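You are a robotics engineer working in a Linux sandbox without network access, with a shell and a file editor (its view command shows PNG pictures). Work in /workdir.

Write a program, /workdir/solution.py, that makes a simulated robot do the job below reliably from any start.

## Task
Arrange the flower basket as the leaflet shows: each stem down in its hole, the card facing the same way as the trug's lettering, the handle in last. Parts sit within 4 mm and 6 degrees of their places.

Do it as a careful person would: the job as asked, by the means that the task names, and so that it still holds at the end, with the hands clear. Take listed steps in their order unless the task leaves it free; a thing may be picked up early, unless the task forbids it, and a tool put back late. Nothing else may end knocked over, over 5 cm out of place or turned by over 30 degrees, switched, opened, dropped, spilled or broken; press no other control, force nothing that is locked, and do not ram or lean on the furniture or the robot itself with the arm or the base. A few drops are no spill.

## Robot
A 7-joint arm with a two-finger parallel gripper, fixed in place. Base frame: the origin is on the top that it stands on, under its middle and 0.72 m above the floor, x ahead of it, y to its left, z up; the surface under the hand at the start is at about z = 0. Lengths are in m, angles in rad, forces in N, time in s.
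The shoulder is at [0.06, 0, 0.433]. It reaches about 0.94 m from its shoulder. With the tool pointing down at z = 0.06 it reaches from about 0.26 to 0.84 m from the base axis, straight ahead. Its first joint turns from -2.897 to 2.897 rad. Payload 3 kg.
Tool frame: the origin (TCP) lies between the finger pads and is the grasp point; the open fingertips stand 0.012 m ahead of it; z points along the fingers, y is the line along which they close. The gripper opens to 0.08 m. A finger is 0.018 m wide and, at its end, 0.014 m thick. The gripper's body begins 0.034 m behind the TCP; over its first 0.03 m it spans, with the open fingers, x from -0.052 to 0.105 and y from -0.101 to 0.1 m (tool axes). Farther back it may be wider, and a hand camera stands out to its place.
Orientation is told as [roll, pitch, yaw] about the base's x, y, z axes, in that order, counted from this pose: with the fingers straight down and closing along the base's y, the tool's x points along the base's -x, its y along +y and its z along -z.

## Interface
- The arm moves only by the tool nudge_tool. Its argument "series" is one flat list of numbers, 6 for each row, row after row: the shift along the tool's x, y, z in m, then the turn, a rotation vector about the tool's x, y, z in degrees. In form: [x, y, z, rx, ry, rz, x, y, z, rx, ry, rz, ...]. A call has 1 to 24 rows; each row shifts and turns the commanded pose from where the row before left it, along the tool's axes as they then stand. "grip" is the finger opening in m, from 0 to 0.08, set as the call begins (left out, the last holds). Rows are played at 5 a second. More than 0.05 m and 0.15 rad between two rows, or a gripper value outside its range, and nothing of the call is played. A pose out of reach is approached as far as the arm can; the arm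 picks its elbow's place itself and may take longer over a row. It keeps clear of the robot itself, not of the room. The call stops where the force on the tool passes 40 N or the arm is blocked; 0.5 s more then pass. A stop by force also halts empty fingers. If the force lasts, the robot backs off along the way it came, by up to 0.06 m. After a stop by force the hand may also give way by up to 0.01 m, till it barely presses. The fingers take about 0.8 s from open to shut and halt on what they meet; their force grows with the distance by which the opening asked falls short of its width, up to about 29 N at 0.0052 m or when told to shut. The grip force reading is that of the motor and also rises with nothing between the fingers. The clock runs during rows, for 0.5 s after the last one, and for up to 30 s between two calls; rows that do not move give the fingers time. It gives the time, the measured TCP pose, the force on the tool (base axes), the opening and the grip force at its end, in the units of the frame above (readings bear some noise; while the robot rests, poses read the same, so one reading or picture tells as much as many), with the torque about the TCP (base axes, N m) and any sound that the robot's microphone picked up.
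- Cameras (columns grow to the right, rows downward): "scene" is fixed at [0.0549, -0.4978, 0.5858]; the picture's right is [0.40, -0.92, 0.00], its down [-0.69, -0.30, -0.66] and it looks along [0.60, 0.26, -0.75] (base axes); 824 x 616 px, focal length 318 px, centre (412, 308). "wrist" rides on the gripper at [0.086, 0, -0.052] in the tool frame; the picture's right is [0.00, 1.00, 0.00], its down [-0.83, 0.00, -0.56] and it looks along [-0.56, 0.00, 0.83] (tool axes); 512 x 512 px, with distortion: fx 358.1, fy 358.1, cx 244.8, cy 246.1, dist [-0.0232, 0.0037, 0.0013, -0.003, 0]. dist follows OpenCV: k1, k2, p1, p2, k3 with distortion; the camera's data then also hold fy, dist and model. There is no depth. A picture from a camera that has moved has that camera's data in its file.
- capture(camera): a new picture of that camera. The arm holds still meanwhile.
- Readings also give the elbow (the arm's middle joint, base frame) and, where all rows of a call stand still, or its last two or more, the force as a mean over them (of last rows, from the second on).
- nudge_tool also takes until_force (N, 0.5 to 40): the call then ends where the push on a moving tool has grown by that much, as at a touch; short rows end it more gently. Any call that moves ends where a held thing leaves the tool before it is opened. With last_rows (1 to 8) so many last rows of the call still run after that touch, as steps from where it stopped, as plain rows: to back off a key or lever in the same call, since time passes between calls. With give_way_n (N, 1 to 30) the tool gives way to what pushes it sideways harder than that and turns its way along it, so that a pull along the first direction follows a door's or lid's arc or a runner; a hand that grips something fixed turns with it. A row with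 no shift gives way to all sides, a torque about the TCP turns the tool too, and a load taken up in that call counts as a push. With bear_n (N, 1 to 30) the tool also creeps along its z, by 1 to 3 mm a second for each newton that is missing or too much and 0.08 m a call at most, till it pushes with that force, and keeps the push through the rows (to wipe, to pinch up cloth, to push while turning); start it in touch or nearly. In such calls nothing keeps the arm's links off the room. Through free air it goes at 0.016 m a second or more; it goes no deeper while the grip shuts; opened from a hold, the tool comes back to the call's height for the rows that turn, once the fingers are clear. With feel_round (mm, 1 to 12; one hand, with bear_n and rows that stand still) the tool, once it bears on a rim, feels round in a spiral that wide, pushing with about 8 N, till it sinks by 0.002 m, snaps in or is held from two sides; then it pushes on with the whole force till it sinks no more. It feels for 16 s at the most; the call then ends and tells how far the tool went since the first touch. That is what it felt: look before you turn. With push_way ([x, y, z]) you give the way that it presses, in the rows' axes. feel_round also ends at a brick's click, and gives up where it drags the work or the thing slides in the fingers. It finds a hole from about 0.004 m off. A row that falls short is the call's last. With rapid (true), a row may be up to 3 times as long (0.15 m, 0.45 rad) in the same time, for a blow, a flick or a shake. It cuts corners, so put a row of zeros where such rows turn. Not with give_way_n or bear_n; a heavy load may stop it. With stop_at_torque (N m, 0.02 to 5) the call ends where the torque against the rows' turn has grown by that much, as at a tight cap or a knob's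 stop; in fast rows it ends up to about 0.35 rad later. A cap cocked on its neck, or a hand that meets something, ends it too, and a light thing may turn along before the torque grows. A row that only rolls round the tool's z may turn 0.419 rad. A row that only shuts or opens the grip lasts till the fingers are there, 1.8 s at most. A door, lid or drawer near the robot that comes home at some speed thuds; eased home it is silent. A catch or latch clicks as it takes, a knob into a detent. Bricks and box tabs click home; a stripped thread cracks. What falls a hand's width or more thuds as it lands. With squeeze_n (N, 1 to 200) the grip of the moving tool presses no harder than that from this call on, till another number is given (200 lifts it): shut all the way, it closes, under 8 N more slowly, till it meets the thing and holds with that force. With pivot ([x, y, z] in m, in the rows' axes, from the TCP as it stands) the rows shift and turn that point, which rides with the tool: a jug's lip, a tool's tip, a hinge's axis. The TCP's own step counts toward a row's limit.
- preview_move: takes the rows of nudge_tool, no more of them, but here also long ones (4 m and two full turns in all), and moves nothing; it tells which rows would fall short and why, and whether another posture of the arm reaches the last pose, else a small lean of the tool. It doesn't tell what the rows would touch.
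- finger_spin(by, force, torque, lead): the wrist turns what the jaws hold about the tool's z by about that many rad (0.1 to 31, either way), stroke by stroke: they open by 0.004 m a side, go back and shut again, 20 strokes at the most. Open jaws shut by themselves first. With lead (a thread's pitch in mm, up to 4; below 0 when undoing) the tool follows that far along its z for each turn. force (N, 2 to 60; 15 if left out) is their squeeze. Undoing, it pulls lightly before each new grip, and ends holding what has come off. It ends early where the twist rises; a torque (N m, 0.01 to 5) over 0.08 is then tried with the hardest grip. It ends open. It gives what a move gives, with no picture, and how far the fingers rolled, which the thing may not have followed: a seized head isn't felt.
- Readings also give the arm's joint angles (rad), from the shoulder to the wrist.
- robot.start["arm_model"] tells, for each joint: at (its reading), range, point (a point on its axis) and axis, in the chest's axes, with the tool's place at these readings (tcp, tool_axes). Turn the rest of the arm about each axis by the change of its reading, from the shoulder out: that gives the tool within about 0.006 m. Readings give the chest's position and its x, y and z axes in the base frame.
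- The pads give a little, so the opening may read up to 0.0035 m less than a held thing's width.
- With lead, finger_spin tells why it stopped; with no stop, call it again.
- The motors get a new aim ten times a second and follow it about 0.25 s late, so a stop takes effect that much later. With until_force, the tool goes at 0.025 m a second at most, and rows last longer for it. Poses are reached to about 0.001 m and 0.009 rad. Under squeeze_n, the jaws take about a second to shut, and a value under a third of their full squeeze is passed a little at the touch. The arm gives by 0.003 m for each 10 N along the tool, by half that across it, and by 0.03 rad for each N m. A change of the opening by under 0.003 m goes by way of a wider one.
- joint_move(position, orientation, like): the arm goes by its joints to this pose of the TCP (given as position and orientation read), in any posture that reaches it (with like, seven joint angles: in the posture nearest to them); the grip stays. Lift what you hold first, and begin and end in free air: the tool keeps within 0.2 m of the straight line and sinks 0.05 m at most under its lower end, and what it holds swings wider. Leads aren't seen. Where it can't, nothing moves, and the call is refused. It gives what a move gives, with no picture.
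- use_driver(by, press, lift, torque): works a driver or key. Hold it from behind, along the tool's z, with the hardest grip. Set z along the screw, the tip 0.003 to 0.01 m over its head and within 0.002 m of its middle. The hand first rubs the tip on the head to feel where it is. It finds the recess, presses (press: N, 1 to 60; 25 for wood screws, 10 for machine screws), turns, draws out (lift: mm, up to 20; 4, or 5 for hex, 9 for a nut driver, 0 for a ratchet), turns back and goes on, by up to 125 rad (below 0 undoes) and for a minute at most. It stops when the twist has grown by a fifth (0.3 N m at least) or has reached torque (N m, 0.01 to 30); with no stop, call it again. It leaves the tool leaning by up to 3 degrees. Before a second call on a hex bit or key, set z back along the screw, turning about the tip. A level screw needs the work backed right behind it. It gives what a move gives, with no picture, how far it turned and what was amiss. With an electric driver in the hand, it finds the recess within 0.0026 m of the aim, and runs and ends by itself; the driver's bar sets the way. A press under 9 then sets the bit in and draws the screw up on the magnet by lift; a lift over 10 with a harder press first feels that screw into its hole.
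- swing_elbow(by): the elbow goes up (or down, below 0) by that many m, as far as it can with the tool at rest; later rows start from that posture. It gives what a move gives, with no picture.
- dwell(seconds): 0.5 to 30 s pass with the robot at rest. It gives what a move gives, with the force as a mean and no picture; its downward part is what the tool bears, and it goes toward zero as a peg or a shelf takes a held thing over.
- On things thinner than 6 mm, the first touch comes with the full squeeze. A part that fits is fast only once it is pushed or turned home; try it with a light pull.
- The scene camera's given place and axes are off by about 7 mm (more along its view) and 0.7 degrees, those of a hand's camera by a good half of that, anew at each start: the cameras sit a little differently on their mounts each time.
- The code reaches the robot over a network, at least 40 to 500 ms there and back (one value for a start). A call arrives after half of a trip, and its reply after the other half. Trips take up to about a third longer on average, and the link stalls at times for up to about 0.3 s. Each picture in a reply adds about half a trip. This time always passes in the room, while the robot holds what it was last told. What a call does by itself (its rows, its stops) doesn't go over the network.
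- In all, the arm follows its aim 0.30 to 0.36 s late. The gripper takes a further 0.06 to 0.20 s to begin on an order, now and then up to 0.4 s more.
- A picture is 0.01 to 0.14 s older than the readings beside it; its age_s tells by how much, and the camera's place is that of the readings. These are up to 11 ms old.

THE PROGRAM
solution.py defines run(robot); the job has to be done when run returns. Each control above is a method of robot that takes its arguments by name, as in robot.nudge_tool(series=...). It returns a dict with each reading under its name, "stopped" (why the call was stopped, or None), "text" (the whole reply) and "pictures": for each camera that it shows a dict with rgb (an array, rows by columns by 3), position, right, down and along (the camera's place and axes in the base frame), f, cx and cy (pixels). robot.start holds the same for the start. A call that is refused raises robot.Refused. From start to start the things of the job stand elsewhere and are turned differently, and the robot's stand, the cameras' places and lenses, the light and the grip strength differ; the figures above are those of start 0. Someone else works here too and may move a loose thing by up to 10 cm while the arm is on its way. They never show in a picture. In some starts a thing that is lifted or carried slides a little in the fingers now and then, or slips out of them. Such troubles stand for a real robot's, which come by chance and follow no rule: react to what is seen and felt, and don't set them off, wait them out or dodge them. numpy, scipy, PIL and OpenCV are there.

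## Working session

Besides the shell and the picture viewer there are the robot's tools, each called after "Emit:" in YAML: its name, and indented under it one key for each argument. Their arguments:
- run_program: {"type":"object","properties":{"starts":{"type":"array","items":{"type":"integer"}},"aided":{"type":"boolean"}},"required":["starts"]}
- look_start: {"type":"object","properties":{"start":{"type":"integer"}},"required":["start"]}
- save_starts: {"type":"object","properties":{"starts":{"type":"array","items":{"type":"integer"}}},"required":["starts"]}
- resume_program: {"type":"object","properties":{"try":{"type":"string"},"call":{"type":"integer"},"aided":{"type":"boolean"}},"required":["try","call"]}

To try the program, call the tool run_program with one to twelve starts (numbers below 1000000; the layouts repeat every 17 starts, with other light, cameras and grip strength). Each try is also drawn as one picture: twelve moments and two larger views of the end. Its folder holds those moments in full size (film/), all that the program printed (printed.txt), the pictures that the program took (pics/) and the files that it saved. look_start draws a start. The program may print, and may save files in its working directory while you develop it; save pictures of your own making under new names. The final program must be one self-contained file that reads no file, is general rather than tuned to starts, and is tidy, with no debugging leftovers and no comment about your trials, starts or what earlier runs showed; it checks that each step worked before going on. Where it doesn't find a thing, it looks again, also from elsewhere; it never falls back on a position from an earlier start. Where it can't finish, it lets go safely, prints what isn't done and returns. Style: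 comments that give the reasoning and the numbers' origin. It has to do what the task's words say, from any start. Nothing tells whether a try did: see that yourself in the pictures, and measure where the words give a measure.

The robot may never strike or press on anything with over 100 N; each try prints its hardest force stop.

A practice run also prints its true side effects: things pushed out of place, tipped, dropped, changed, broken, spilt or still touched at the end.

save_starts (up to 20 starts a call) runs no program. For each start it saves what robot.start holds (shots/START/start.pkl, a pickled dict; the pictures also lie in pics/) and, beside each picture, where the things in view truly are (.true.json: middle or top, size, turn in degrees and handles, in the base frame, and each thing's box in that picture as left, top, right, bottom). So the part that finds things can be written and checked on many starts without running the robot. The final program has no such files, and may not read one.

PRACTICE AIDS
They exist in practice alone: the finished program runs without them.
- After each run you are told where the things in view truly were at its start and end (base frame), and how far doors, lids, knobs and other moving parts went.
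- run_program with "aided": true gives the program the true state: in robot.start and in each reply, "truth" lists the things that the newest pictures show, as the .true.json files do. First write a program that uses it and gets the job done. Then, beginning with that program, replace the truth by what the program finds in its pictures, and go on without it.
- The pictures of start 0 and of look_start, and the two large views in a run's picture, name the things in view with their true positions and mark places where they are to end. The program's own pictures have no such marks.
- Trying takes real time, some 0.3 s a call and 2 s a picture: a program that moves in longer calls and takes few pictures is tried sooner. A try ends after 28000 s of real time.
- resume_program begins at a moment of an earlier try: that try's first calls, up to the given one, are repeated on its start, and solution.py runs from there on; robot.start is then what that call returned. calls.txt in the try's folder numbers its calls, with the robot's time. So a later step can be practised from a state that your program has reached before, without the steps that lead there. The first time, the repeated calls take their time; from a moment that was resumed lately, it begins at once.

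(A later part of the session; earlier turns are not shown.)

```bash
cd /workdir; cat parts/85_plan.py parts/88_gauge.py
```

```text
# ---------------------------------------------------------------------------------------------
# Holds: the ways in which the fingers can take each kind of thing.
# ---------------------------------------------------------------------------------------------

# In the thing's frame: the tool, and the point that is gripped. Then the width between the shut
# fingers, the opening to come with, and a cost for how much less sure this hold is than the
# best. A rough hold serves only to move a thing aside.
Hold = namedtuple("Hold", "tool point width opening cost rough")


def backed(tools, by):
    return tools @ pose((0, 0, -by))


def hold_at(point, width, opening, cost, lean=0, roll=0, turn=0, depth=0.0, rough=False):
    """A hold on a point that lies depth ahead of the TCP. From above and closing along y, the
    tool is turned about z, rolled about x and then leans about its own y (degrees); a positive
    lean lowers the camera. The pads end 12 mm ahead of the TCP, so depth costs more and more."""
    turn, roll, lean = np.radians((turn, roll, lean))
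    rotation = spin(turn * UP) @ spin((roll, 0, 0)) @ spin((0, -lean, 0)) @ TOOL_DOWN
    return Hold(backed(pose(point, rotation), depth), np.array(point, float), width, opening,
                cost + 8000 * depth ** 2, rough)


def flower_holds(kind, stems, tips):
    """Across the head; across the stem at some heights, and roughly at some near the tip; and on
    the head's rim, with the fingertips just short of the calyx. A rose's round rim slips easily."""
    low, high, radius = kind.drum
    head, holds = (0, 0, (low + high) / 2), []
    for lean, side in itertools.product((0, 20, 35, 45, 55, 65, 75, 90, 105, 120, 135), (1, -1)):
        holds += [hold_at(head, 2 * radius, 2 * radius + spare, 0.004 * lean + 35 * (0.016 - spare),
                          side * lean, depth=depth, rough=lean > 90)
                  for depth in (0, 0.004, 0.008, 0.011)[:3 + (kind is LAVENDER)] for spare in (0.016, 0.008)]
        holds += [hold_at((0, 0, z), 2 * STEM, opening, 0.2 + 0.004 * lean + 35 * (0.02 - opening),
                          side * lean, depth=depth, rough=lean > 105 or z in tips)
                  for z in (stems + tips) * (lean > 50) for depth in (0.003, 0.008) for opening in (0.02, 0.012)]
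    depth, cost = max(0.0195, radius - 0.001), 2.2 if kind in ROSES else 1.6
    return holds + [hold_at(head, high - low, high - low + spare, cost - 8000 * depth ** 2 + 35 * (0.016 - spare),
                            roll=roll, depth=depth, rough=True)
                    for roll in (90, -90) for spare in (0.016, 0.008) if kind is not LAVENDER]


def brick_holds():
    """Across its top edge: the trug's sides come up to 20 mm under that."""
    return [hold_at((x, 0, 0.054), 0.054, opening, 12 * abs(x) + 0.01 * abs(lean) + 30 * (OPEN - opening),
                    lean, depth=depth)
            for x in (0, -0.025, 0.025, -0.05, 0.05, -0.07, 0.07) for depth in (0, 0.007)
            for lean in (0, -12, 12, -24, 24, -36, 36, -50, 50) for opening in (OPEN, 0.066)]


def card_holds():
    """By its edges or by its faces."""
    return [hold_at((0, -0.0013, 0.066), width, width + 0.018, cost + 0.004 * abs(lean), side * lean,
                    turn=turn + half, depth=depth)
            for width, turn, cost in ((0.04, 90, 0), (0.0026, 0, 0.3)) for half in (0, 180)
            for lean in (0, 9, 16, 25, 35, 45, 60, 75) for side in (1, -1) for depth in (0, 0.006, 0.011)]


def handle_holds():
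    """On its wrap. Rolled about the bar, the camera sees past the bar to the far leg."""
    return [hold_at((0, 0, BAR_Z), 2 * WRAP, 0.04, 0.5 * (roll == 0) + 0.008 * abs(roll) + 0.01 * abs(lean),
                    lean, roll, depth=depth)
            for roll in (0, -20, 20, -35, 35, -50, 50, -65, 65, -80, 80, -90, 90)
            for lean in (0, -15, 15, -30, 30) for depth in (0, 0.004, 0.008)]


def self_clear(kind, holds):
    """The holds in which only the pads touch the thing."""
    itself = Obstacles([kind.shape])
    return [hold for hold in holds if itself.hand_gap(hold.tool[None], hand_boxes(hold.opening), 0.001) > -0.001]


HOLDS = {kind: self_clear(kind, holds) for kind, holds in {
    **{rose: flower_holds(rose, (0.034,), (0.014,)) for rose in ROSES},
    DAISY: flower_holds(DAISY, (0.05, 0.072), (0.03,)),
    SUNFLOWER: flower_holds(SUNFLOWER, (0.07, 0.1), (0.04,)), LAVENDER: flower_holds(LAVENDER, (0.07,), ()),
    BRICK: brick_holds(), CARD: card_holds(), HANDLE: handle_holds()}.items()}
# A card that lies flat is too thin to aim at: the fingers stop over its edges and feel for the table.
OVER_FLAT_CARD = [hold_at((0, -0.0013, 0.063), 0.04, 0.054, 0.03 * (90 - lean) - 6000 * depth ** 2, side * lean,
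                          turn=turn, depth=depth)
                  for turn in (90, 270) for lean in (90, 75) for side in (1, -1) for depth in (0.014, 0.017)]


def lies_flat(thing):
    return thing.kind is CARD and abs(thing.frame[2, 1]) > 0.95


def unseen_tip(hold):
    """A cost for holds in which the camera cannot check the tip that is to find a hole: it sees
    from 0 to 69 degrees off the tool's z, and the head hides what lies behind it."""
    eye = carry(hold.tool, (0.086, 0, -0.052))
    x, _, z = -eye @ hold.tool[:3, :3]
    return 0.7 * (not 0.03 < np.arctan2(-x, z) < 1.15 or norm(eye[:2]) < 0.25 * eye[2])


# ---------------------------------------------------------------------------------------------
# Planning: choosing a hold with which a thing can be both picked up and set where it is to go.
# ---------------------------------------------------------------------------------------------

# The tool's poses before, at and after a pick or a setting down, and the posture at the first.
Move = namedtuple("Move", "cost joints stops")
BACK_OFF, HOVER, RELEASE = 0.06, 0.052, 0.009
ROOMY = 0.005  # a gap that costs nothing


def twins(kind, frame):
    """The frames that stand for the same pose of a thing. A flower's begin with y level."""
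    if kind in FLOWERS:
        level, third = across(frame[:3, 2])
        return pose(frame[:3, 3], np.column_stack([-third, level, frame[:3, 2]]) @ yaws(15))
    return frame @ pose(rotation=yaws(360 if kind is CARD else 180))


def narrowest(ways, openings, obstacles, least=0.0):
    """The hand's narrowest gap along each of some ways, up to ROOMY. Once it is under least, the
    rest of a way is left out."""
    gaps, openings = np.full(len(ways[0]), ROOMY), np.broadcast_to(openings, len(ways[0]))
    for opening, way in itertools.product(np.unique(openings), ways):
        left = (gaps > least) & (openings == opening)
        if left.any():
            gaps[left] = np.minimum(gaps[left], obstacles.hand_gap(way[left], hand_boxes(opening), ROOMY))
    return gaps


def tightness(gaps):
    return np.where(gaps > 0, 100 * (ROOMY - gaps), np.inf)


def workable(tools, least=0.0):
    """A quick first test: the shut hand is over the table, the fingers point no more than 20
    degrees upward, and the wrist, 0.21 m behind them, is within the arm's 0.8 m."""
    middles, halves, room = hand_boxes(0.01)
    lowest = tools[:, 2, :3] @ middles.T - np.abs(tools[:, 2, :3]) @ halves.T - room
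    return (tools[:, 2, 3] + lowest.min(1) > least) & (tools[:, 2, 2] < 0.35) \
        & (norm(carry(tools, (0, 0, -0.21)) - (0.06, 0, 0.433)) < 0.795)


def moves(arm, tools, costs, stops_of, obstacles, most):
    """Yields the index and the Move of poses that the arm can work at, the cheaper ones first.
    For an index, stops_of gives the stops with the arm as it is on coming and on going, or None."""
    order = cheapest(costs)[:most]
    for first in range(0, len(order), 40):
        batch = order[first:first + 40]
        joints, strain = arm.reachable(tools[batch], obstacles, effort=0.02)
        for best in cheapest(costs[batch] + strain)[:20]:
            stops, coming, going = stops_of(batch[best])
            if stops is None:
                continue
            ends = [arm.follows(joints[best], [stops[1], end], obstacles) for end in stops[::2]]
            if all(posture is not None and next(each.exits(posture, end, obstacles), None)
                   for each, posture, end in zip((coming, going), ends, stops[::2])):
                yield batch[best], Move(costs[batch[best]] + strain[best], ends[0], stops)


def turned(point, axis, angles):
    """The motions that turn things about a line."""
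    return pose(point, spin(np.multiply.outer(angles, axis))) @ pose(-point)


def grips(thing, rough):
    """Pairs of a hold and the tool's pose for it on a thing where it is, with or without the rough
    ones. Fingers may also come askew, by up to 45 degrees and with a wider opening, at the card's
    faces or, roughly, at a flower that lies. They swing a thin thing into line as they shut."""
    frames, found, is_flower = twins(thing.kind, thing.frame), [], thing.kind in FLOWERS
    for hold in OVER_FLAT_CARD if lies_flat(thing) else HOLDS[thing.kind]:
        if hold.rough and not rough:
            continue
        point, thin = carry(thing.frame, hold.point), hold.width < 0.015
        askew = rough and not thing.upright and hold.opening - hold.width < 0.01 if is_flower \
            else thing.kind is CARD and thin
        for angle in (0, 0.38, -0.38, 0.76, -0.76)[:5 if askew else 1]:
            wider = (0.022 if hold.width < 0.025 else 0.008) * np.tan(abs(angle))
            own = hold._replace(opening=round(hold.opening + wider, 3), cost=hold.cost + 1.5 * abs(angle))
            tools = turned(point, UP, angle) @ frames @ hold.tool
            for frame, tool in zip(*(each[workable(tools, -0.004)] for each in (frames, tools))):
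                found.append((own if thin or not angle else own._replace(tool=inverse(frame) @ tool, rough=True), tool))
    return found


def varied(thing, pairs, obstacles):
    """For a thing in a tight corner: holds that lie between the listed ones, by small random
    changes to those that come nearest to fitting."""
    chance, found = np.random.default_rng(0), []
    tools, openings = np.array([tool for _, tool in pairs]), [hold.opening for hold, _ in pairs]
    gaps = narrowest([tools], openings, obstacles, -1)
    for index in np.argsort([0.003 * hold.cost for hold, _ in pairs] - gaps)[:60]:
        hold, tool = pairs[index]
        is_flower, point = thing.kind in FLOWERS, carry(thing.frame, hold.point)
        for lean, roll, swing, side, depth in chance.uniform(-1, 1, (40, 5)):
            change = turned(carry(inverse(hold.tool), hold.point), (0, 1, 0), 0.13 * lean) \
                @ pose((0.005 * side, 0, 0.002 * depth))
            swung = turned(point, UP, 0.15 * swing * is_flower) \
                @ turned(point, thing.frame[:3, 2], 0.13 * roll * is_flower)
            found.append((hold._replace(tool=hold.tool @ change, cost=hold.cost + 0.2), swung @ tool @ change))
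    return found


def approaches(thing, tools, openings, obstacles):
    """For each pose the direction that the open hand best comes from, and a cost. That is along
    the fingers if it can be; their gap is a slot, so it may also be aslant."""
    itself, costs, comes = Obstacles([thing.shape()]), np.full(len(tools), np.inf), np.zeros((len(tools), 3))
    own = np.flatnonzero(workable(tools))
    own = own[narrowest([tools[own]], openings[own], obstacles) > 0]
    for direction in -np.concatenate([cone(0), cone(0.5, count=8), cone(1.1, count=2)]):
        slant = 0.5 * np.arccos(-direction[2])
        left = own[costs[own] > slant + 0.3]
        come = tools[left, :3, :3] @ direction
        ways = [shifted(tools[left], by * come) for by in (BACK_OFF, 0.02, 0, 0.008, 0.04)]
        cost = tightness(narrowest(ways, openings[left], obstacles)) + slant
        clear = np.flatnonzero(cost < costs[left])
        clear = clear[narrowest([way[clear] for way in ways], openings[left[clear]], itself, -0.001) > -0.001]
        costs[left[clear]], comes[left[clear]] = cost[clear], come[clear]
    return comes, costs


def picks(arm, thing, pairs, obstacles, extra=lambda hold: 0):
    """Yields holds with the Move that picks a thing up in them; extra gives each a further cost."""
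    holds, tools = [hold for hold, _ in pairs], np.reshape([tool for _, tool in pairs], (-1, 4, 4))
    comes, costs = approaches(thing, tools, np.array([hold.opening for hold in holds]), obstacles)
    costs += 1.5 * np.abs(tools[:, 2, 1]) * (not thing.upright)  # best with both fingers equally low
    for index in np.flatnonzero(np.isfinite(costs)):
        costs[index] += holds[index].cost + extra(holds[index])
    touching = min(obstacles.load_gap(thing.frame[None], thing.balls(thing.frame))[0], 0)

    def stops_of(index):
        """What stands in a hole leaves straight up, by 5 mm more than the hole is deep; anything
        else may also leave as the hand came. It may not run into more than it touches now."""
        tool, hold = tools[index], holds[index]
        load = Thing(thing.kind, inverse(hold.tool)).balls(np.eye(4))
        in_hole = thing.upright and thing.kind is not BRICK
        for leave in [0.033 * UP] if in_hole else [0.04 * UP, BACK_OFF * comes[index]]:
            way = shifted(tool, np.linspace(0, 1, 5)[:, None] * leave)
            if leave[2] > 0.01 and obstacles.hand_gap(way, hand_boxes(hold.width)).min() > 0 \
                    and obstacles.load_gap(way, load).min() > touching - 0.003:
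                return ([shifted(tool, BACK_OFF * comes[index]), tool, way[-1]],
                        arm.holding(hold.opening, NO_BALLS), arm.holding(hold.width, load))
        return None, None, None

    for index, move in moves(arm, tools, costs, stops_of, obstacles, 480):
        yield holds[index], move


def setting(goals, grasp, width, obstacles):
    """The tool's poses that bring a thing held at grasp to each of some goals, and their costs."""
    tools = goals @ grasp
    costs, own = np.full(len(tools), np.inf), workable(tools)
    ways = [backed(tools[own], by) for by in (0, 0.015, 0.04)] + [shifted(tools[own], up * UP) for up in (0.02, HOVER)]
    costs[own] = tightness(narrowest(ways, min(width + RELEASE, OPEN), obstacles))
    return tools, costs


def best_setting(arm, kind, goals, costs, grasp, width, obstacles):
    """The Move that sets a thing held at grasp at the best of some goals, or None."""
    tools, tight = setting(goals, grasp, width, obstacles)
    arms = arm.holding(width, Thing(kind, np.eye(4)).balls(grasp)), arm.holding(width + RELEASE, NO_BALLS)

    def stops_of(index):
        return [shifted(tools[index], HOVER * UP), tools[index], backed(tools[index], 0.04)], *arms

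    return next((move for _, move in moves(arm, tools, costs + tight, stops_of, obstacles, 120)), None)


def best_transfer(arm, thing, pairs, goals, costs, obstacles, extra):
    """The cost, the hold and the pick that serve best to bring a thing to one of some goals, or
    None. Of the first three holds that work at both ends it takes the cheapest."""
    rough, settings, found = {}, {}, []

    def at_goal(hold):
        key = hold.tool.tobytes()
        if key not in rough:
            rough[key] = (costs + setting(goals, hold.tool, hold.width, obstacles)[1]).min()
        return rough[key] + extra(hold)

    for hold, pick in itertools.islice(picks(arm, thing, pairs, obstacles, at_goal), 40):
        key = hold.tool.tobytes()
        if key not in settings:
            settings[key] = best_setting(arm, thing.kind, goals, costs, hold.tool, hold.width, obstacles)
            if settings[key]:
                found.append((pick.cost - rough[key] + settings[key].cost, hold, pick))
        if len(found) > 2 or found and pick.cost > found[0][0] + 0.3:
            break
    return min(found, key=lambda each: each[0], default=None)


# ---------------------------------------------------------------------------------------------
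# Gauging: how a thing sits in the fingers. The pads leave it free to slide in their plane and to
# turn about the line between them. The pivot is the gripped point with the tool's axes.
# ---------------------------------------------------------------------------------------------


def gauge_rigid(thing, pivot, picture, fingers):
    """The frame of a held brick, card or handle; its present one if the picture does not tell."""

    def fitted(start, doubts):
        seen = Thing(thing.kind, start)
        match, = fit_outlines([Fit(seen, [picture], doubts, pivot, fingers)], REACHES[2:])
        return match.found + 0.5 * score(thing.kind, seen.frame, [picture]), match.found, seen.frame

    best = fitted(thing.frame, (0.001, 0.0005, 0.001, 0.03, 0.03, 0.03))
    if best[1] < 0.5:
        slides = lattice(np.linspace(-0.012, 0.012, 7), 0, np.linspace(-0.012, 0.012, 7))
        turns = np.linspace(-0.8, 0.8, 65)
        trials = pose(slides[:, None], spin(turns[:, None] * (0, 1, 0))).reshape(-1, 4, 4)
        frames = thing.frame @ pivot @ trials @ inverse(pivot)
        unlikely = (8 * norm(slides)[:, None] + 0.1 * np.abs(turns)).ravel()
        other = fitted(frames[(score(thing.kind, frames, [picture]) - unlikely).argmax()],
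                       (0.003, 0.0005, 0.003, 0.04, 0.08, 0.04))
        note("gauge other", best[:2], other[:2])
        best = other if other[0] > best[0] + 0.3 else best
    note("gauge rigid", best[0], best[1])
    return best[2] if best[1] > 0.25 else thing.frame


def stem_ends(flower, side, picture):
    """Looks along a flower's stem for its tip and its neck. Yields those that show, each as a point
    in the flower's frame, the picture's row that it is at, and how many rows that may be off."""
    stalk, head = flower.kind.parts[:2]
    zs = np.arange(-0.05, 0.14, 0.00025)
    across_it = np.linspace(-0.003, 0.003, 13)[:, None] * side
    pixels = picture.pixels(carry(flower.frame, zs[:, None] * UP)[:, None] + across_it)
    # Glints wash out the stem's colour, but it stays greener than what is on both sides of it.
    red, green, blue = np.log(ndimage.uniform_filter(picture.sample(picture.rgb, pixels), (7, 2, 1)) + 0.02).T
    tint, greens = green - (red + blue) / 2, picture.sample(picture.mask("green"), pixels)
    thin = ramp(tint[6] - np.maximum(tint[1], tint[12]), 0.045, 0.05)
    thick = np.maximum(greens[:, [2, 10]].mean(1), picture.sample(picture.mask(head.colour), pixels[:, 6]))
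    shown = picture.shows(pixels[:, 6])
    off_green = shown & (greens[:, [0, 12]].max(1) < 0.5)
    # Blur puts the tip 0.6 mm farther out, and the round calyx the neck as much farther in.
    for z, signs, clear, length, within, doubt in (
            (-0.0006, thin, off_green, 32, 0.05, 2),
            (stalk.points[:, 2].max() + 0.0006, thick, shown, 16, 0.012, 4)):
        rise = ndimage.correlate1d(signs, np.repeat([-1, 0, 1], (length, 1, length)) / length)
        rise *= ndimage.minimum_filter1d(clear, length) * np.sqrt(np.maximum(1 - ((zs - z) / within) ** 2, 0))
        note("stem end", z, 1000 * (zs[rise.argmax()] - z), rise.max())
        if rise.max() > 0.55:
            yield z * UP, pixels[rise.argmax(), 6, 1], doubt


def gauge_flower(flower, pivot, picture, fingers):
    """The frame of a held flower. In the shut fingers it looks pressed to 55 % of its width. Its
    outline tells how it lies between them, and the ends of its stem how it has slid and turned."""
    flatten = pivot @ np.diag([1, 0.55, 1, 1]) @ inverse(pivot)
    parts = [part._replace(points=carry(flatten, part.points)) for part in flower.kind.parts]
    seen = Thing(replace(flower.kind, parts=parts), flower.frame)
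    fit_outlines([Fit(seen, [picture], (1e-5, 0.0005, 1e-5, 0.03, 1e-5, 0.03), pivot, fingers)], REACHES[2:])
    slides, turns, _ = lattice(np.arange(-0.008, 0.0081, 0.0004), np.arange(-0.5, 0.5, 0.002), 0).T
    trials = pose(slides[:, None] * pivot[2, :3], spin(turns[:, None] * (0, 1, 0)))
    frames = seen.frame @ pivot @ trials @ inverse(pivot)
    # The squeeze pushes a head up to 3 mm along its stem; turns are rare, but may be large.
    costs = 2 * np.log1p((slides / 0.003) ** 2) + 1.5 * np.log1p((turns / 0.015) ** 2)
    for point, row, doubt in stem_ends(seen, seen.frame[:3, :3] @ pivot[:3, 1], picture):
        costs += ((picture.pixels(carry(frames, point))[:, 1] - row) / doubt) ** 2 / 2
    return frames[costs.argmin()]
```

```bash
cd /workdir; cat parts/90_hand.py parts/95_job.py parts/99_run.py
```

```text
# ---------------------------------------------------------------------------------------------
# The hand: picking up, setting in and laying down.
# ---------------------------------------------------------------------------------------------

TOUCH = 4  # N: well over the force reading's noise of 1 N, and harmless to foam and wire


class Feeler:
    """Works out where a hole is from the heights at which a tip lands round it: on the chamfer it
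    lands the deeper the nearer it is. Offsets are along and across the way in which a held thing
    can slide between the pads; the camera measures that way to 2.5 mm, the other to 1 mm."""

    STEP = 0.0004

    def __init__(self, slot):
        self.slot = slot
        self.x, self.y, self.z = np.meshgrid(*(np.arange(-count, count + 1) * self.STEP for count in (25, 12, 15)),
                                             indexing="ij")
        self.odds = (1 + ((self.x / 0.0025) ** 2 + (self.y / 0.001) ** 2 + (self.z / 0.002) ** 2) / 4) ** -3

    def best(self):
        """The offset at which the tip is most likely to go in."""
        odds = ndimage.gaussian_filter(self.odds.sum(2), 0.6 * self.slot.play / self.STEP, mode="constant")
        at = np.unravel_index(odds.argmax(), odds.shape)
        return np.array([self.x[at][0], self.y[at][0]])

    def landed(self, offset, depth):
        off = np.hypot(self.x - offset[0], self.y - offset[1])
        misfit = (np.maximum(self.slot.chamfer - off, 0) + self.z - depth) / 0.0005
        self.odds *= (0.03 + ramp(off, self.slot.play, 0.001)) * (1 + misfit ** 2 / 4) ** -2.5


class Hand:
    """Handles one thing at a time, and raises a Mishap where a step is not as it should be."""

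    def __init__(self, arm, eyes, world):
        self.arm, self.eyes, self.world = arm, eyes, world
        self.hold = self.grasp = None  # grasp: the tool's pose in the held thing's frame
        self.gripped = 0.0             # the width that the fingers read when they took it
        self.doubted = np.zeros(6)     # the two ends of the last thing that seemed to have moved

    def _carry(self, thing, grasp):
        self.world.held, self.grasp = thing, grasp
        own = inverse(grasp) if thing else None
        self.arm.load = Thing(thing.kind, own).balls(np.eye(4)) if thing else NO_BALLS
        self.eyes.held = [carry(own, part.points) for part in thing.kind.parts] if thing else []

    def keep(self):
        """Makes sure that the held thing is still between the fingers."""
        if self.world.held and self.arm.width < 0.3 * self.gripped:
            name = self.world.held.kind.name
            self._carry(None, None)
            raise Mishap(f"the {name} slipped out", self.arm.tool[:3, 3])

    def _go(self, joints, stops):
        """Goes to the first of some stops, in a posture from which the arm can follow the rest."""
        for _ in range(3):
            legs = self.arm.route(joints, stops[0], self.world.obstacles(), stops[1:])
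            arrived = legs is not None and self.arm.travel(legs, self.world.obstacles())
            self.keep()
            if arrived:
                return
            self.arm.withdraw(self.world.obstacles(), 0.2)
            self.keep()
        raise Mishap("the arm found no way")

    # -- Picking up ----------------------------------------------------------------------------

    def _check(self, thing):
        """Makes sure that a thing has not been moved. One picture may mislead, so it is overruled
        if a search has since found the thing at the same place again."""
        ends = np.append(thing.frame[:3, 3], thing.anchor)
        if not self.world.stays(thing, [self.eyes.snap()]) and norm(ends - self.doubted) > 0.005:
            self.doubted = ends
            self.world.things.remove(thing)
            raise Mishap(f"the {thing.kind.name} is no longer where it was", thing.anchor)

    def pick(self, thing, hold, move):
        arm, world, name = self.arm, self.world, thing.kind.name
        arm.withdraw(world.obstacles())
        arm.grip(hold.opening)
        self._go(move.joints, move.stops)
        planned = thing.frame
        self._check(thing)
        before, at, after = thing.frame @ inverse(planned) @ np.array(move.stops)
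        self.eyes.pictures.clear()
        if arm.line(before, shifted(at, 0.2 * (before - at)[:3, 3]), step=0.005, rest=0, until_force=TOUCH):
            arm.line(at, step=0.0025, until_force=TOUCH)
        reached = gap_between(at, arm.tool)[0] < 0.004
        if reached and lies_flat(thing) and not arm.stopped:
            arm.shift(-0.01 * UP, step=0.0005, until_force=TOUCH)
        off = inverse(at) @ arm.tool
        note("reached", thing, np.round(1000 * off[:3, 3], 1), arm.force)
        # The pads give by up to 3.5 mm, and a chenille head squeezes to under half its width.
        if not reached or not 0.2 * hold.width < arm.grip(0) < hold.width + 0.003:
            note("no grip", arm.width)
            arm.grip(hold.opening)
            arm.line(before, step=0.01)
            world.things.remove(thing)
            raise Mishap(f"the fingers did not get the {name}", thing.anchor)
        note("gripped", arm.width, hold.width)
        world.things.remove(thing)
        self.hold, self.gripped = hold, arm.width
        self._carry(thing, hold.tool @ pose(off[:3, 3] * (1, 0, 1)))  # the fingers centre it
        free = arm.line(shifted(arm.aim, (after - at)[:3, 3]), step=0.004, until_force=3 * TOUCH)
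        self.keep()
        if not free:
            self.let_go(arm.tool @ inverse(self.grasp))
            raise Mishap(f"the {name} did not come free", thing.anchor)
        arm.withdraw(world.obstacles())
        self.keep()

    def _gauge(self):
        """Takes a picture, and measures in it how the held thing sits."""
        arm, picture = self.arm, self.eyes.shoot()
        thing = Thing(self.world.held.kind, arm.tool @ inverse(self.grasp))
        middles, halves, _ = hand_boxes(arm.width, body=False)
        fingers = Obstacles([Shape(list(zip(arm.tool @ pose(middles), halves)))])
        gauge = gauge_flower if thing.kind in FLOWERS else gauge_rigid
        pivot = pose(self.hold.point, self.grasp[:3, :3])
        frame = gauge(thing, pivot, picture, fingers)
        change = inverse(thing.frame @ pivot) @ frame @ pivot
        note("gauge", thing, Thing(thing.kind, frame), np.round(1000 * change[:3, 3], 1), np.round(np.degrees(turn_of(change[:3, :3])), 1), arm.width)
        self._carry(self.world.held, inverse(frame) @ arm.tool)
        self.eyes.keep(picture)

    # -- Setting down --------------------------------------------------------------------------

    def let_go(self, frame):
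        """Opens the fingers just enough, and draws them back; the thing is then taken to be at frame."""
        arm, thing = self.arm, self.world.held
        arm.grip(self.hold.width + RELEASE)
        self._carry(None, None)
        arm.line(backed(arm.aim, 0.04), step=0.008, until_force=2 * TOUCH)
        thing.frame = frame
        self.world.things.append(thing)
        self.eyes.pictures.clear()

    def _plan(self, goals, costs):
        move = best_setting(self.arm, self.world.held.kind, goals, costs, self.grasp, self.hold.width,
                            self.world.obstacles())
        if move is None:
            raise Mishap(f"there is no room to set the {self.world.held.kind.name} down as it is held")
        return move

    def _show(self, move):
        """Gauges the held thing close to where it is to go, with none of the other things behind
        its lower end and, if that can be, with the trug in view."""
        arm, hover, kind = self.arm, move.stops[0], self.world.held.kind
        obstacles, screens = self.world.obstacles(), self.world.screens()
        offsets = np.concatenate([length * cone(0, 0.6, 1.1, count=8) for length in (0.04, 0.08, 0.13)])
        tools = shifted(hover, offsets)
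        gaps = np.minimum(obstacles.hand_gap(tools, hand_boxes(arm.width)), obstacles.load_gap(tools, arm.load))
        costs = np.where(gaps > 0.008, 4 * norm(offsets) + 20 * np.maximum(0.03 - gaps, 0), np.inf)
        probes = lattice(0, 0, np.linspace(-0.015, 0.03, 10)) if kind in STEMS else kind.marks[-1][1]
        trug = carry(self.world.one(TRUG).frame, TRUG.marks[0][1])
        for index in np.flatnonzero(np.isfinite(costs)):
            points, eye = carry(tools[index] @ inverse(self.grasp), probes), carry(tools[index], self.eyes.mount[:3, 3])
            behind = points + np.geomspace(0.01, 0.5, 30)[:, None, None] * unit(points - eye)
            costs[index] += 3 * (screens.point_gap(behind).min(0) < 0.005).mean() \
                - (2 if kind is BRICK else 0.5) * self.eyes.in_view(tools[index], trug)
        for index in cheapest(costs)[:8]:
            joints = arm.follows(move.joints, [hover, tools[index]], obstacles)
            if joints is not None:
                self._go(joints, [tools[index], *move.stops])
                break
        self.eyes.pictures.clear()
        self._gauge()

    def set_in(self, basket, slot):
        """Brings the held thing over a slot, feels it in, and lets go. If the basket seems to have
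        moved, or the thing does not go in, it takes a closer look and tries again."""
        for attempt in range(3):
            if attempt:
                self.world.review(basket.goal(slot)[:3, 3])
                self.keep()
            self._show(self._plan(*basket.goals(slot)))
            move = self._plan(*basket.goals(slot))
            self._go(move.joints, move.stops)
            own = inverse(basket.goal(slot)) @ move.stops[1] @ inverse(self.grasp)
            self.eyes.snap()
            if (basket.stays(self.eyes.pictures) or attempt) and self._feel_in(slot, basket.goal(slot) @ own, own[2, 3]):
                return self.let_go(basket.goal(slot) @ shifted(own, -own[2, 3] * UP))
        raise Mishap(f"the {slot.kind.name} did not go into its place")

    def _feel_in(self, slot, goal, short):
        """Lowers the held thing to a goal that is short of home; tells whether it went in. Where
        it lands on the rim, it is lifted and tried where the hole is then likeliest."""
        arm, feeler, tip = self.arm, Feeler(slot), inverse(self.grasp)[:3, 3]
        along, mouth = across(arm.tool[:3, 1])[0], goal[:3, 3] + (slot.depth - short) * UP
        axes = np.array([along, np.cross(UP, along), -UP])
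        clear = 0.005
        for _ in range(6):
            above = shifted(goal @ self.grasp, feeler.best() @ axes[:2] + (slot.depth - short + clear) * UP)
            if arm.line(above, step=0.005, until_force=slot.push):
                arm.trim(above, tip)
                note("above", Thing(slot.kind, arm.tool @ inverse(self.grasp)))
                if arm.line(shifted(arm.aim, -(clear + 0.006) * UP), step=0.001, rest=0, until_force=slot.push):
                    arm.line(shifted(arm.aim, -(slot.depth - short - 0.006) * UP), step=0.002, until_force=slot.push)
            self.keep()
            *offset, depth = axes @ (carry(arm.tool, tip) - mouth)
            note("felt", Thing(slot.kind, arm.tool @ inverse(self.grasp)), np.round(1000 * np.array(offset), 1), "depth", 1000 * depth, "of", slot.depth - short, arm.force)
            # The chamfers end 4 mm down, and the height in the fingers is good to about 3 mm.
            if depth > (0.009 if slot.kind in STEMS else slot.depth - 0.008):
                return True
            if depth < -0.008:
                break  # something else is in the way
            feeler.landed(offset, depth)
            clear = max(0.003, 0.003 - depth)
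            arm.shift((clear + depth) * UP, step=0.005, rest=0)
        arm.shift(0.02 * UP, step=0.01)
        return False

    def put_down(self, goals, costs):
        """Sets the held thing on the table at the best of some goals, and finds how it came to rest."""
        arm, world, thing = self.arm, self.world, self.world.held
        move = self._plan(goals, costs)
        self._go(move.joints, move.stops)
        if arm.line(shifted(move.stops[1], 0.008 * UP), step=0.005, until_force=TOUCH):
            arm.line(move.stops[1], step=0.001, until_force=TOUCH)
        self.keep()
        self.let_go(move.stops[1] @ inverse(self.grasp))
        if not world.confirm(thing):
            world.things.remove(thing)
            raise Mishap(f"the {thing.kind.name} is not where it was put", thing.anchor)


# ---------------------------------------------------------------------------------------------
# The job: which part goes next, and what has to be moved first.
# ---------------------------------------------------------------------------------------------

EASY = 2.2  # a transfer that costs more is so awkward that laying the flower down anew is safer
TRIES = 10  # for each of the leaflet's places
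DROP = 0.008  # where the fingers would touch the table first, they let go of a flower this high


def resting(kind, yaw):
    """How a flower comes to lie on the table, with its head over the origin."""
    return lying(kind, np.zeros(3), yaw, tip_floor=None if kind in ROSES else 0)


class Job:
    def __init__(self, robot):
        self.arm = Arm(robot)
        self.eyes = Eyes(robot, self.arm)
        self.world = World(self.arm, self.eyes)
        self.basket, self.hand = Basket(self.world), Hand(self.arm, self.eyes, self.world)
        self.laid = Counter()  # how often each flower has been laid down anew
        self.failed = []       # the tool's poses in the picks that went wrong

    # -- Choosing ------------------------------------------------------------------------------

    def grips(self, thing, rough):
        """The grips of a thing. One failure may be chance; with more, grips like it cost much more."""
        pairs = grips(thing, rough)
        tools, counts = np.reshape([tool for _, tool in pairs], (-1, 4, 4)), np.zeros(len(pairs))
        for failed in self.failed * bool(pairs):
            length, angle = gap_between(failed, tools)
            counts += (length < 0.03) & (angle < 0.3)
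        return [(hold._replace(cost=hold.cost + 0.3 * count ** 2), tool) for (hold, tool), count in zip(pairs, counts)]

    def transfer(self, thing, slot, vary=False):
        """The cost, the hold and the pick that bring a thing straight to a slot, or None."""
        obstacles, pairs = self.world.obstacles(thing), self.grips(thing, rough=False)
        if vary and pairs:
            pairs = varied(thing, pairs, obstacles)
        return pairs and best_transfer(self.arm, thing, pairs, *self.basket.goals(slot), obstacles,
                                       lambda hold: unseen_tip(hold) * (thing.kind in STEMS))

    def any_pick(self, thing, obstacles, to_lay=False):
        """A hold and a pick, however rough, that get a thing off its place, or None; if asked,
        one in which the hand stays over the table as it lays the thing down."""
        pairs = self.grips(thing, rough=True)
        if to_lay:
            frames = twins(thing.kind, shifted(resting(thing.kind, 0), (0.5, 0, DROP)))
            pairs = [(hold, tool) for hold, tool in pairs if workable(frames @ hold.tool, 0.001).any()]
        return pairs and (next(picks(self.arm, thing, pairs, obstacles), None)
                          or next(picks(self.arm, thing, varied(thing, pairs, obstacles), obstacles), None))

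    def resting_places(self, kind, avoid=()):
        """Frames in which a flower can be laid on free table and be taken again with a good hold,
        and their costs. Only the table between the base and the things is sure to be there."""
        world, axes = self.world, self.world.one(LEAFLET).frame
        known = carry(inverse(axes), np.vstack([np.zeros(3)] + [thing.points for thing in world.things]))
        low, high = known.min(0)[:2] + 0.02, known.max(0)[:2] - 0.02
        spots = carry(axes, lattice(*(np.arange(a, b, 0.025) for a, b in zip(low, high)), 0))
        obstacles = Obstacles(world.obstacles().shapes + self.basket.to_come())
        around = Obstacles(obstacles.shapes[1:])  # all but the table
        spots = spots[(around.point_gap(spots + 0.01 * UP) > 0.035) & (np.abs(norm(spots) - 0.55) < 0.27)]
        balls = Thing(kind, np.eye(4)).balls(np.eye(4))[::3]
        usual = hold_at(np.mean(kind.drum[:2]) * UP, 0, 2 * kind.drum[2] + 0.016, 0, lean=45)
        goals, goal_costs = [], []
        # The hold decides which headings the arm can serve, so each heading offers its best places.
        for yaw in np.arange(12) * np.pi / 6:
            frames = shifted(resting(kind, yaw), spots)
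            tips = carry(inverse(axes), frames[:, :3, 3])[:, :2]
            frames = frames[((tips > low) & (tips < high)).all(1)]
            tools, free = frames @ usual.tool, around.load_gap(frames, balls)
            gaps = np.minimum(*(around.hand_gap(backed(tools, by), hand_boxes(usual.opening)) for by in (0, BACK_OFF)))
            costs = np.where((free > 0.015) & (gaps > 0.008), 15 * (0.06 - free) + 20 * np.maximum(0.03 - gaps, 0), np.inf)
            for place in avoid:
                costs += 10 * np.maximum(0.3 - norm((frames[:, :3, 3] - place)[:, :2]), 0)
            own = cheapest(costs)[:75:3]
            costs = costs[own] + (self.arm.reachable(tools[own], obstacles, effort=0)[1] if len(own) else 0)
            for best, (height, extra) in itertools.product(cheapest(costs)[:4], ((0.001, 0), (DROP, 1))):
                goals += list(twins(kind, shifted(frames[own[best]], height * UP)))
                goal_costs += [costs[best] + extra] * (len(goals) - len(goal_costs))
        return np.reshape(goals, (-1, 4, 4)), np.array(goal_costs)

    # -- Doing ---------------------------------------------------------------------------------

    @contextlib.contextmanager
    def holding(self, thing, hold, move):
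        """Picks a thing up; the pick counts as failed unless all that follows it goes well."""
        self.failed.append(move.stops[1])
        self.hand.pick(thing, hold, move)
        yield
        self.failed.pop()

    def lay_anew(self, thing, avoid=(), depth=0):
        """Moves a flower to free table, and before it one that is in its way; tells whether it could."""
        found = self.any_pick(thing, self.world.obstacles(thing), to_lay=True)
        if found:
            note("LAY ANEW", thing, nm(found[0]), found[1].cost)
            with self.holding(thing, *found):
                self.hand.put_down(*self.resting_places(thing.kind, avoid))
            self.laid[thing] += 1
            return True
        return depth < 2 and self.make_way(thing, avoid, depth)

    def make_way(self, thing, avoid=(), depth=0):
        """Moves the nearest flower without which a thing can be picked up; tells whether it could."""
        near = sorted((other for other in self.basket.loose(*FLOWERS)
                       if other is not thing and norm(other.middle - thing.middle) < 0.3),
                      key=lambda other: norm(other.middle - thing.middle))
        for group in [[other] for other in near[:4]] + [near]:
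            if group and self.any_pick(thing, self.world.obstacles(thing, *group)):
                return any(self.lay_anew(other, (*avoid, thing.middle), depth + 1) for other in group)
        return False

    def save_hemmed_in(self):
        """Moves the flowers that the growing basket would put out of reach."""
        world, basket = self.world, self.basket
        for thing in basket.loose(*FLOWERS):
            if not self.laid[thing] and Obstacles([world.one(TRUG).shape()]).point_gap(thing.points).min() < 0.2:
                last = [slot for slot in STEPS if slot.kind is thing.kind][-1]
                now = world.obstacles(thing)
                if not self.any_pick(thing, Obstacles(now.shapes + basket.to_come(last))) and self.any_pick(thing, now):
                    self.lay_anew(thing)

    def advance(self, slot):
        """Fills a slot, or does one thing that brings that nearer."""
        world, loose = self.world, self.basket.loose(slot.kind)
        if not loose:
            raise Mishap(f"no {slot.kind.name} was found", world.one(TRUG).anchor)
        # A fallen card or handle may have to go by way of its block.
        fallen = slot.kind in STANDS and not loose[0].upright
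        for goal, vary in itertools.product([slot, STANDS[slot.kind]] if fallen else [slot], (False, True)):
            plans = [(*plan, thing) for thing in loose for plan in [self.transfer(thing, goal, vary)] if plan]
            cost, hold, pick, thing = min(plans, key=lambda plan: plan[0], default=(np.inf, None, None, None))
            note("PLAN", goal.name, cost, thing, hold and nm(hold))
            if cost > EASY and slot.kind in FLOWERS and not (thing and self.laid[thing]) \
                    and any(self.lay_anew(each) for each in sorted(loose, key=self.laid.__getitem__)):
                return
            if plans:
                with self.holding(thing, hold, pick):
                    self.hand.set_in(self.basket, goal)
                return self.basket.inspect(thing)
        if not any(self.make_way(thing) for thing in loose):
            raise Mishap(f"the {slot.kind.name} is out of the hand's reach", loose[0].anchor)

    def empty_hand(self):
        """Puts back what a mishap has left in the hand."""
        self.hand.keep()
        thing = self.world.held
        if thing and thing.kind in STANDS:
            self.hand.set_in(self.basket, STANDS[thing.kind])
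        elif thing:
            back = twins(thing.kind, thing.frame)
            goals, costs = self.resting_places(thing.kind) if thing.kind in FLOWERS else (back[:0], [])
            self.hand.put_down(np.concatenate([goals, back]), np.append(costs, [10] * len(back)))

    def build(self):
        """Takes the leaflet's steps in their order; a part that has come out again goes back first."""
        tries, checked, places, begun = Counter(), None, (), False
        while True:
            try:
                for place in places:
                    self.world.review(place)
                places, undone = (), self.basket.undone()
                tries[tuple(undone[:1])] += 1
                if max(tries.values()) > TRIES:
                    raise Trouble("a step failed too often")
                self.empty_hand()
                if not begun:
                    self.save_hemmed_in()
                    begun = True
                # The whole basket is checked before the handle closes it, and again at the end.
                if len(undone) < 2 and checked != undone:
                    checked = undone
                    self.basket.inspect(*[self.basket.filling(each) for each in STEPS if each not in undone])
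                elif undone:
                    self.advance(undone[0])
                else:
                    return
            except Mishap as mishap:
                print(f"Trying again: {mishap}.")
                note("MISHAP", mishap)
                places = mishap.places

    def finish(self):
        """Leaves the hand empty and clear of everything."""
        for _ in range(2):
            with contextlib.suppress(Mishap, Trouble):
                self.empty_hand()
        if self.world.held:  # with no better place for it, it goes down till it touches
            self.arm.shift(-self.arm.lowest(self.arm.aim) * UP, step=0.005, until_force=TOUCH)
            self.hand.let_go(self.arm.tool @ inverse(self.hand.grasp))
        self.arm.withdraw(self.world.obstacles(), 0.25)


def run(robot):
    job = Job(robot)
    try:
        job.world.survey()
        job.build()
    except (Trouble, robot.Refused) as trouble:
        print(f"Giving up: {trouble}.")
    finally:
        job.finish()
    undone = job.basket.undone() if job.world.all_of(TRUG) else STEPS
    print("Not done: " + "; ".join(slot.name for slot in undone) if undone else "The basket is arranged.")
```

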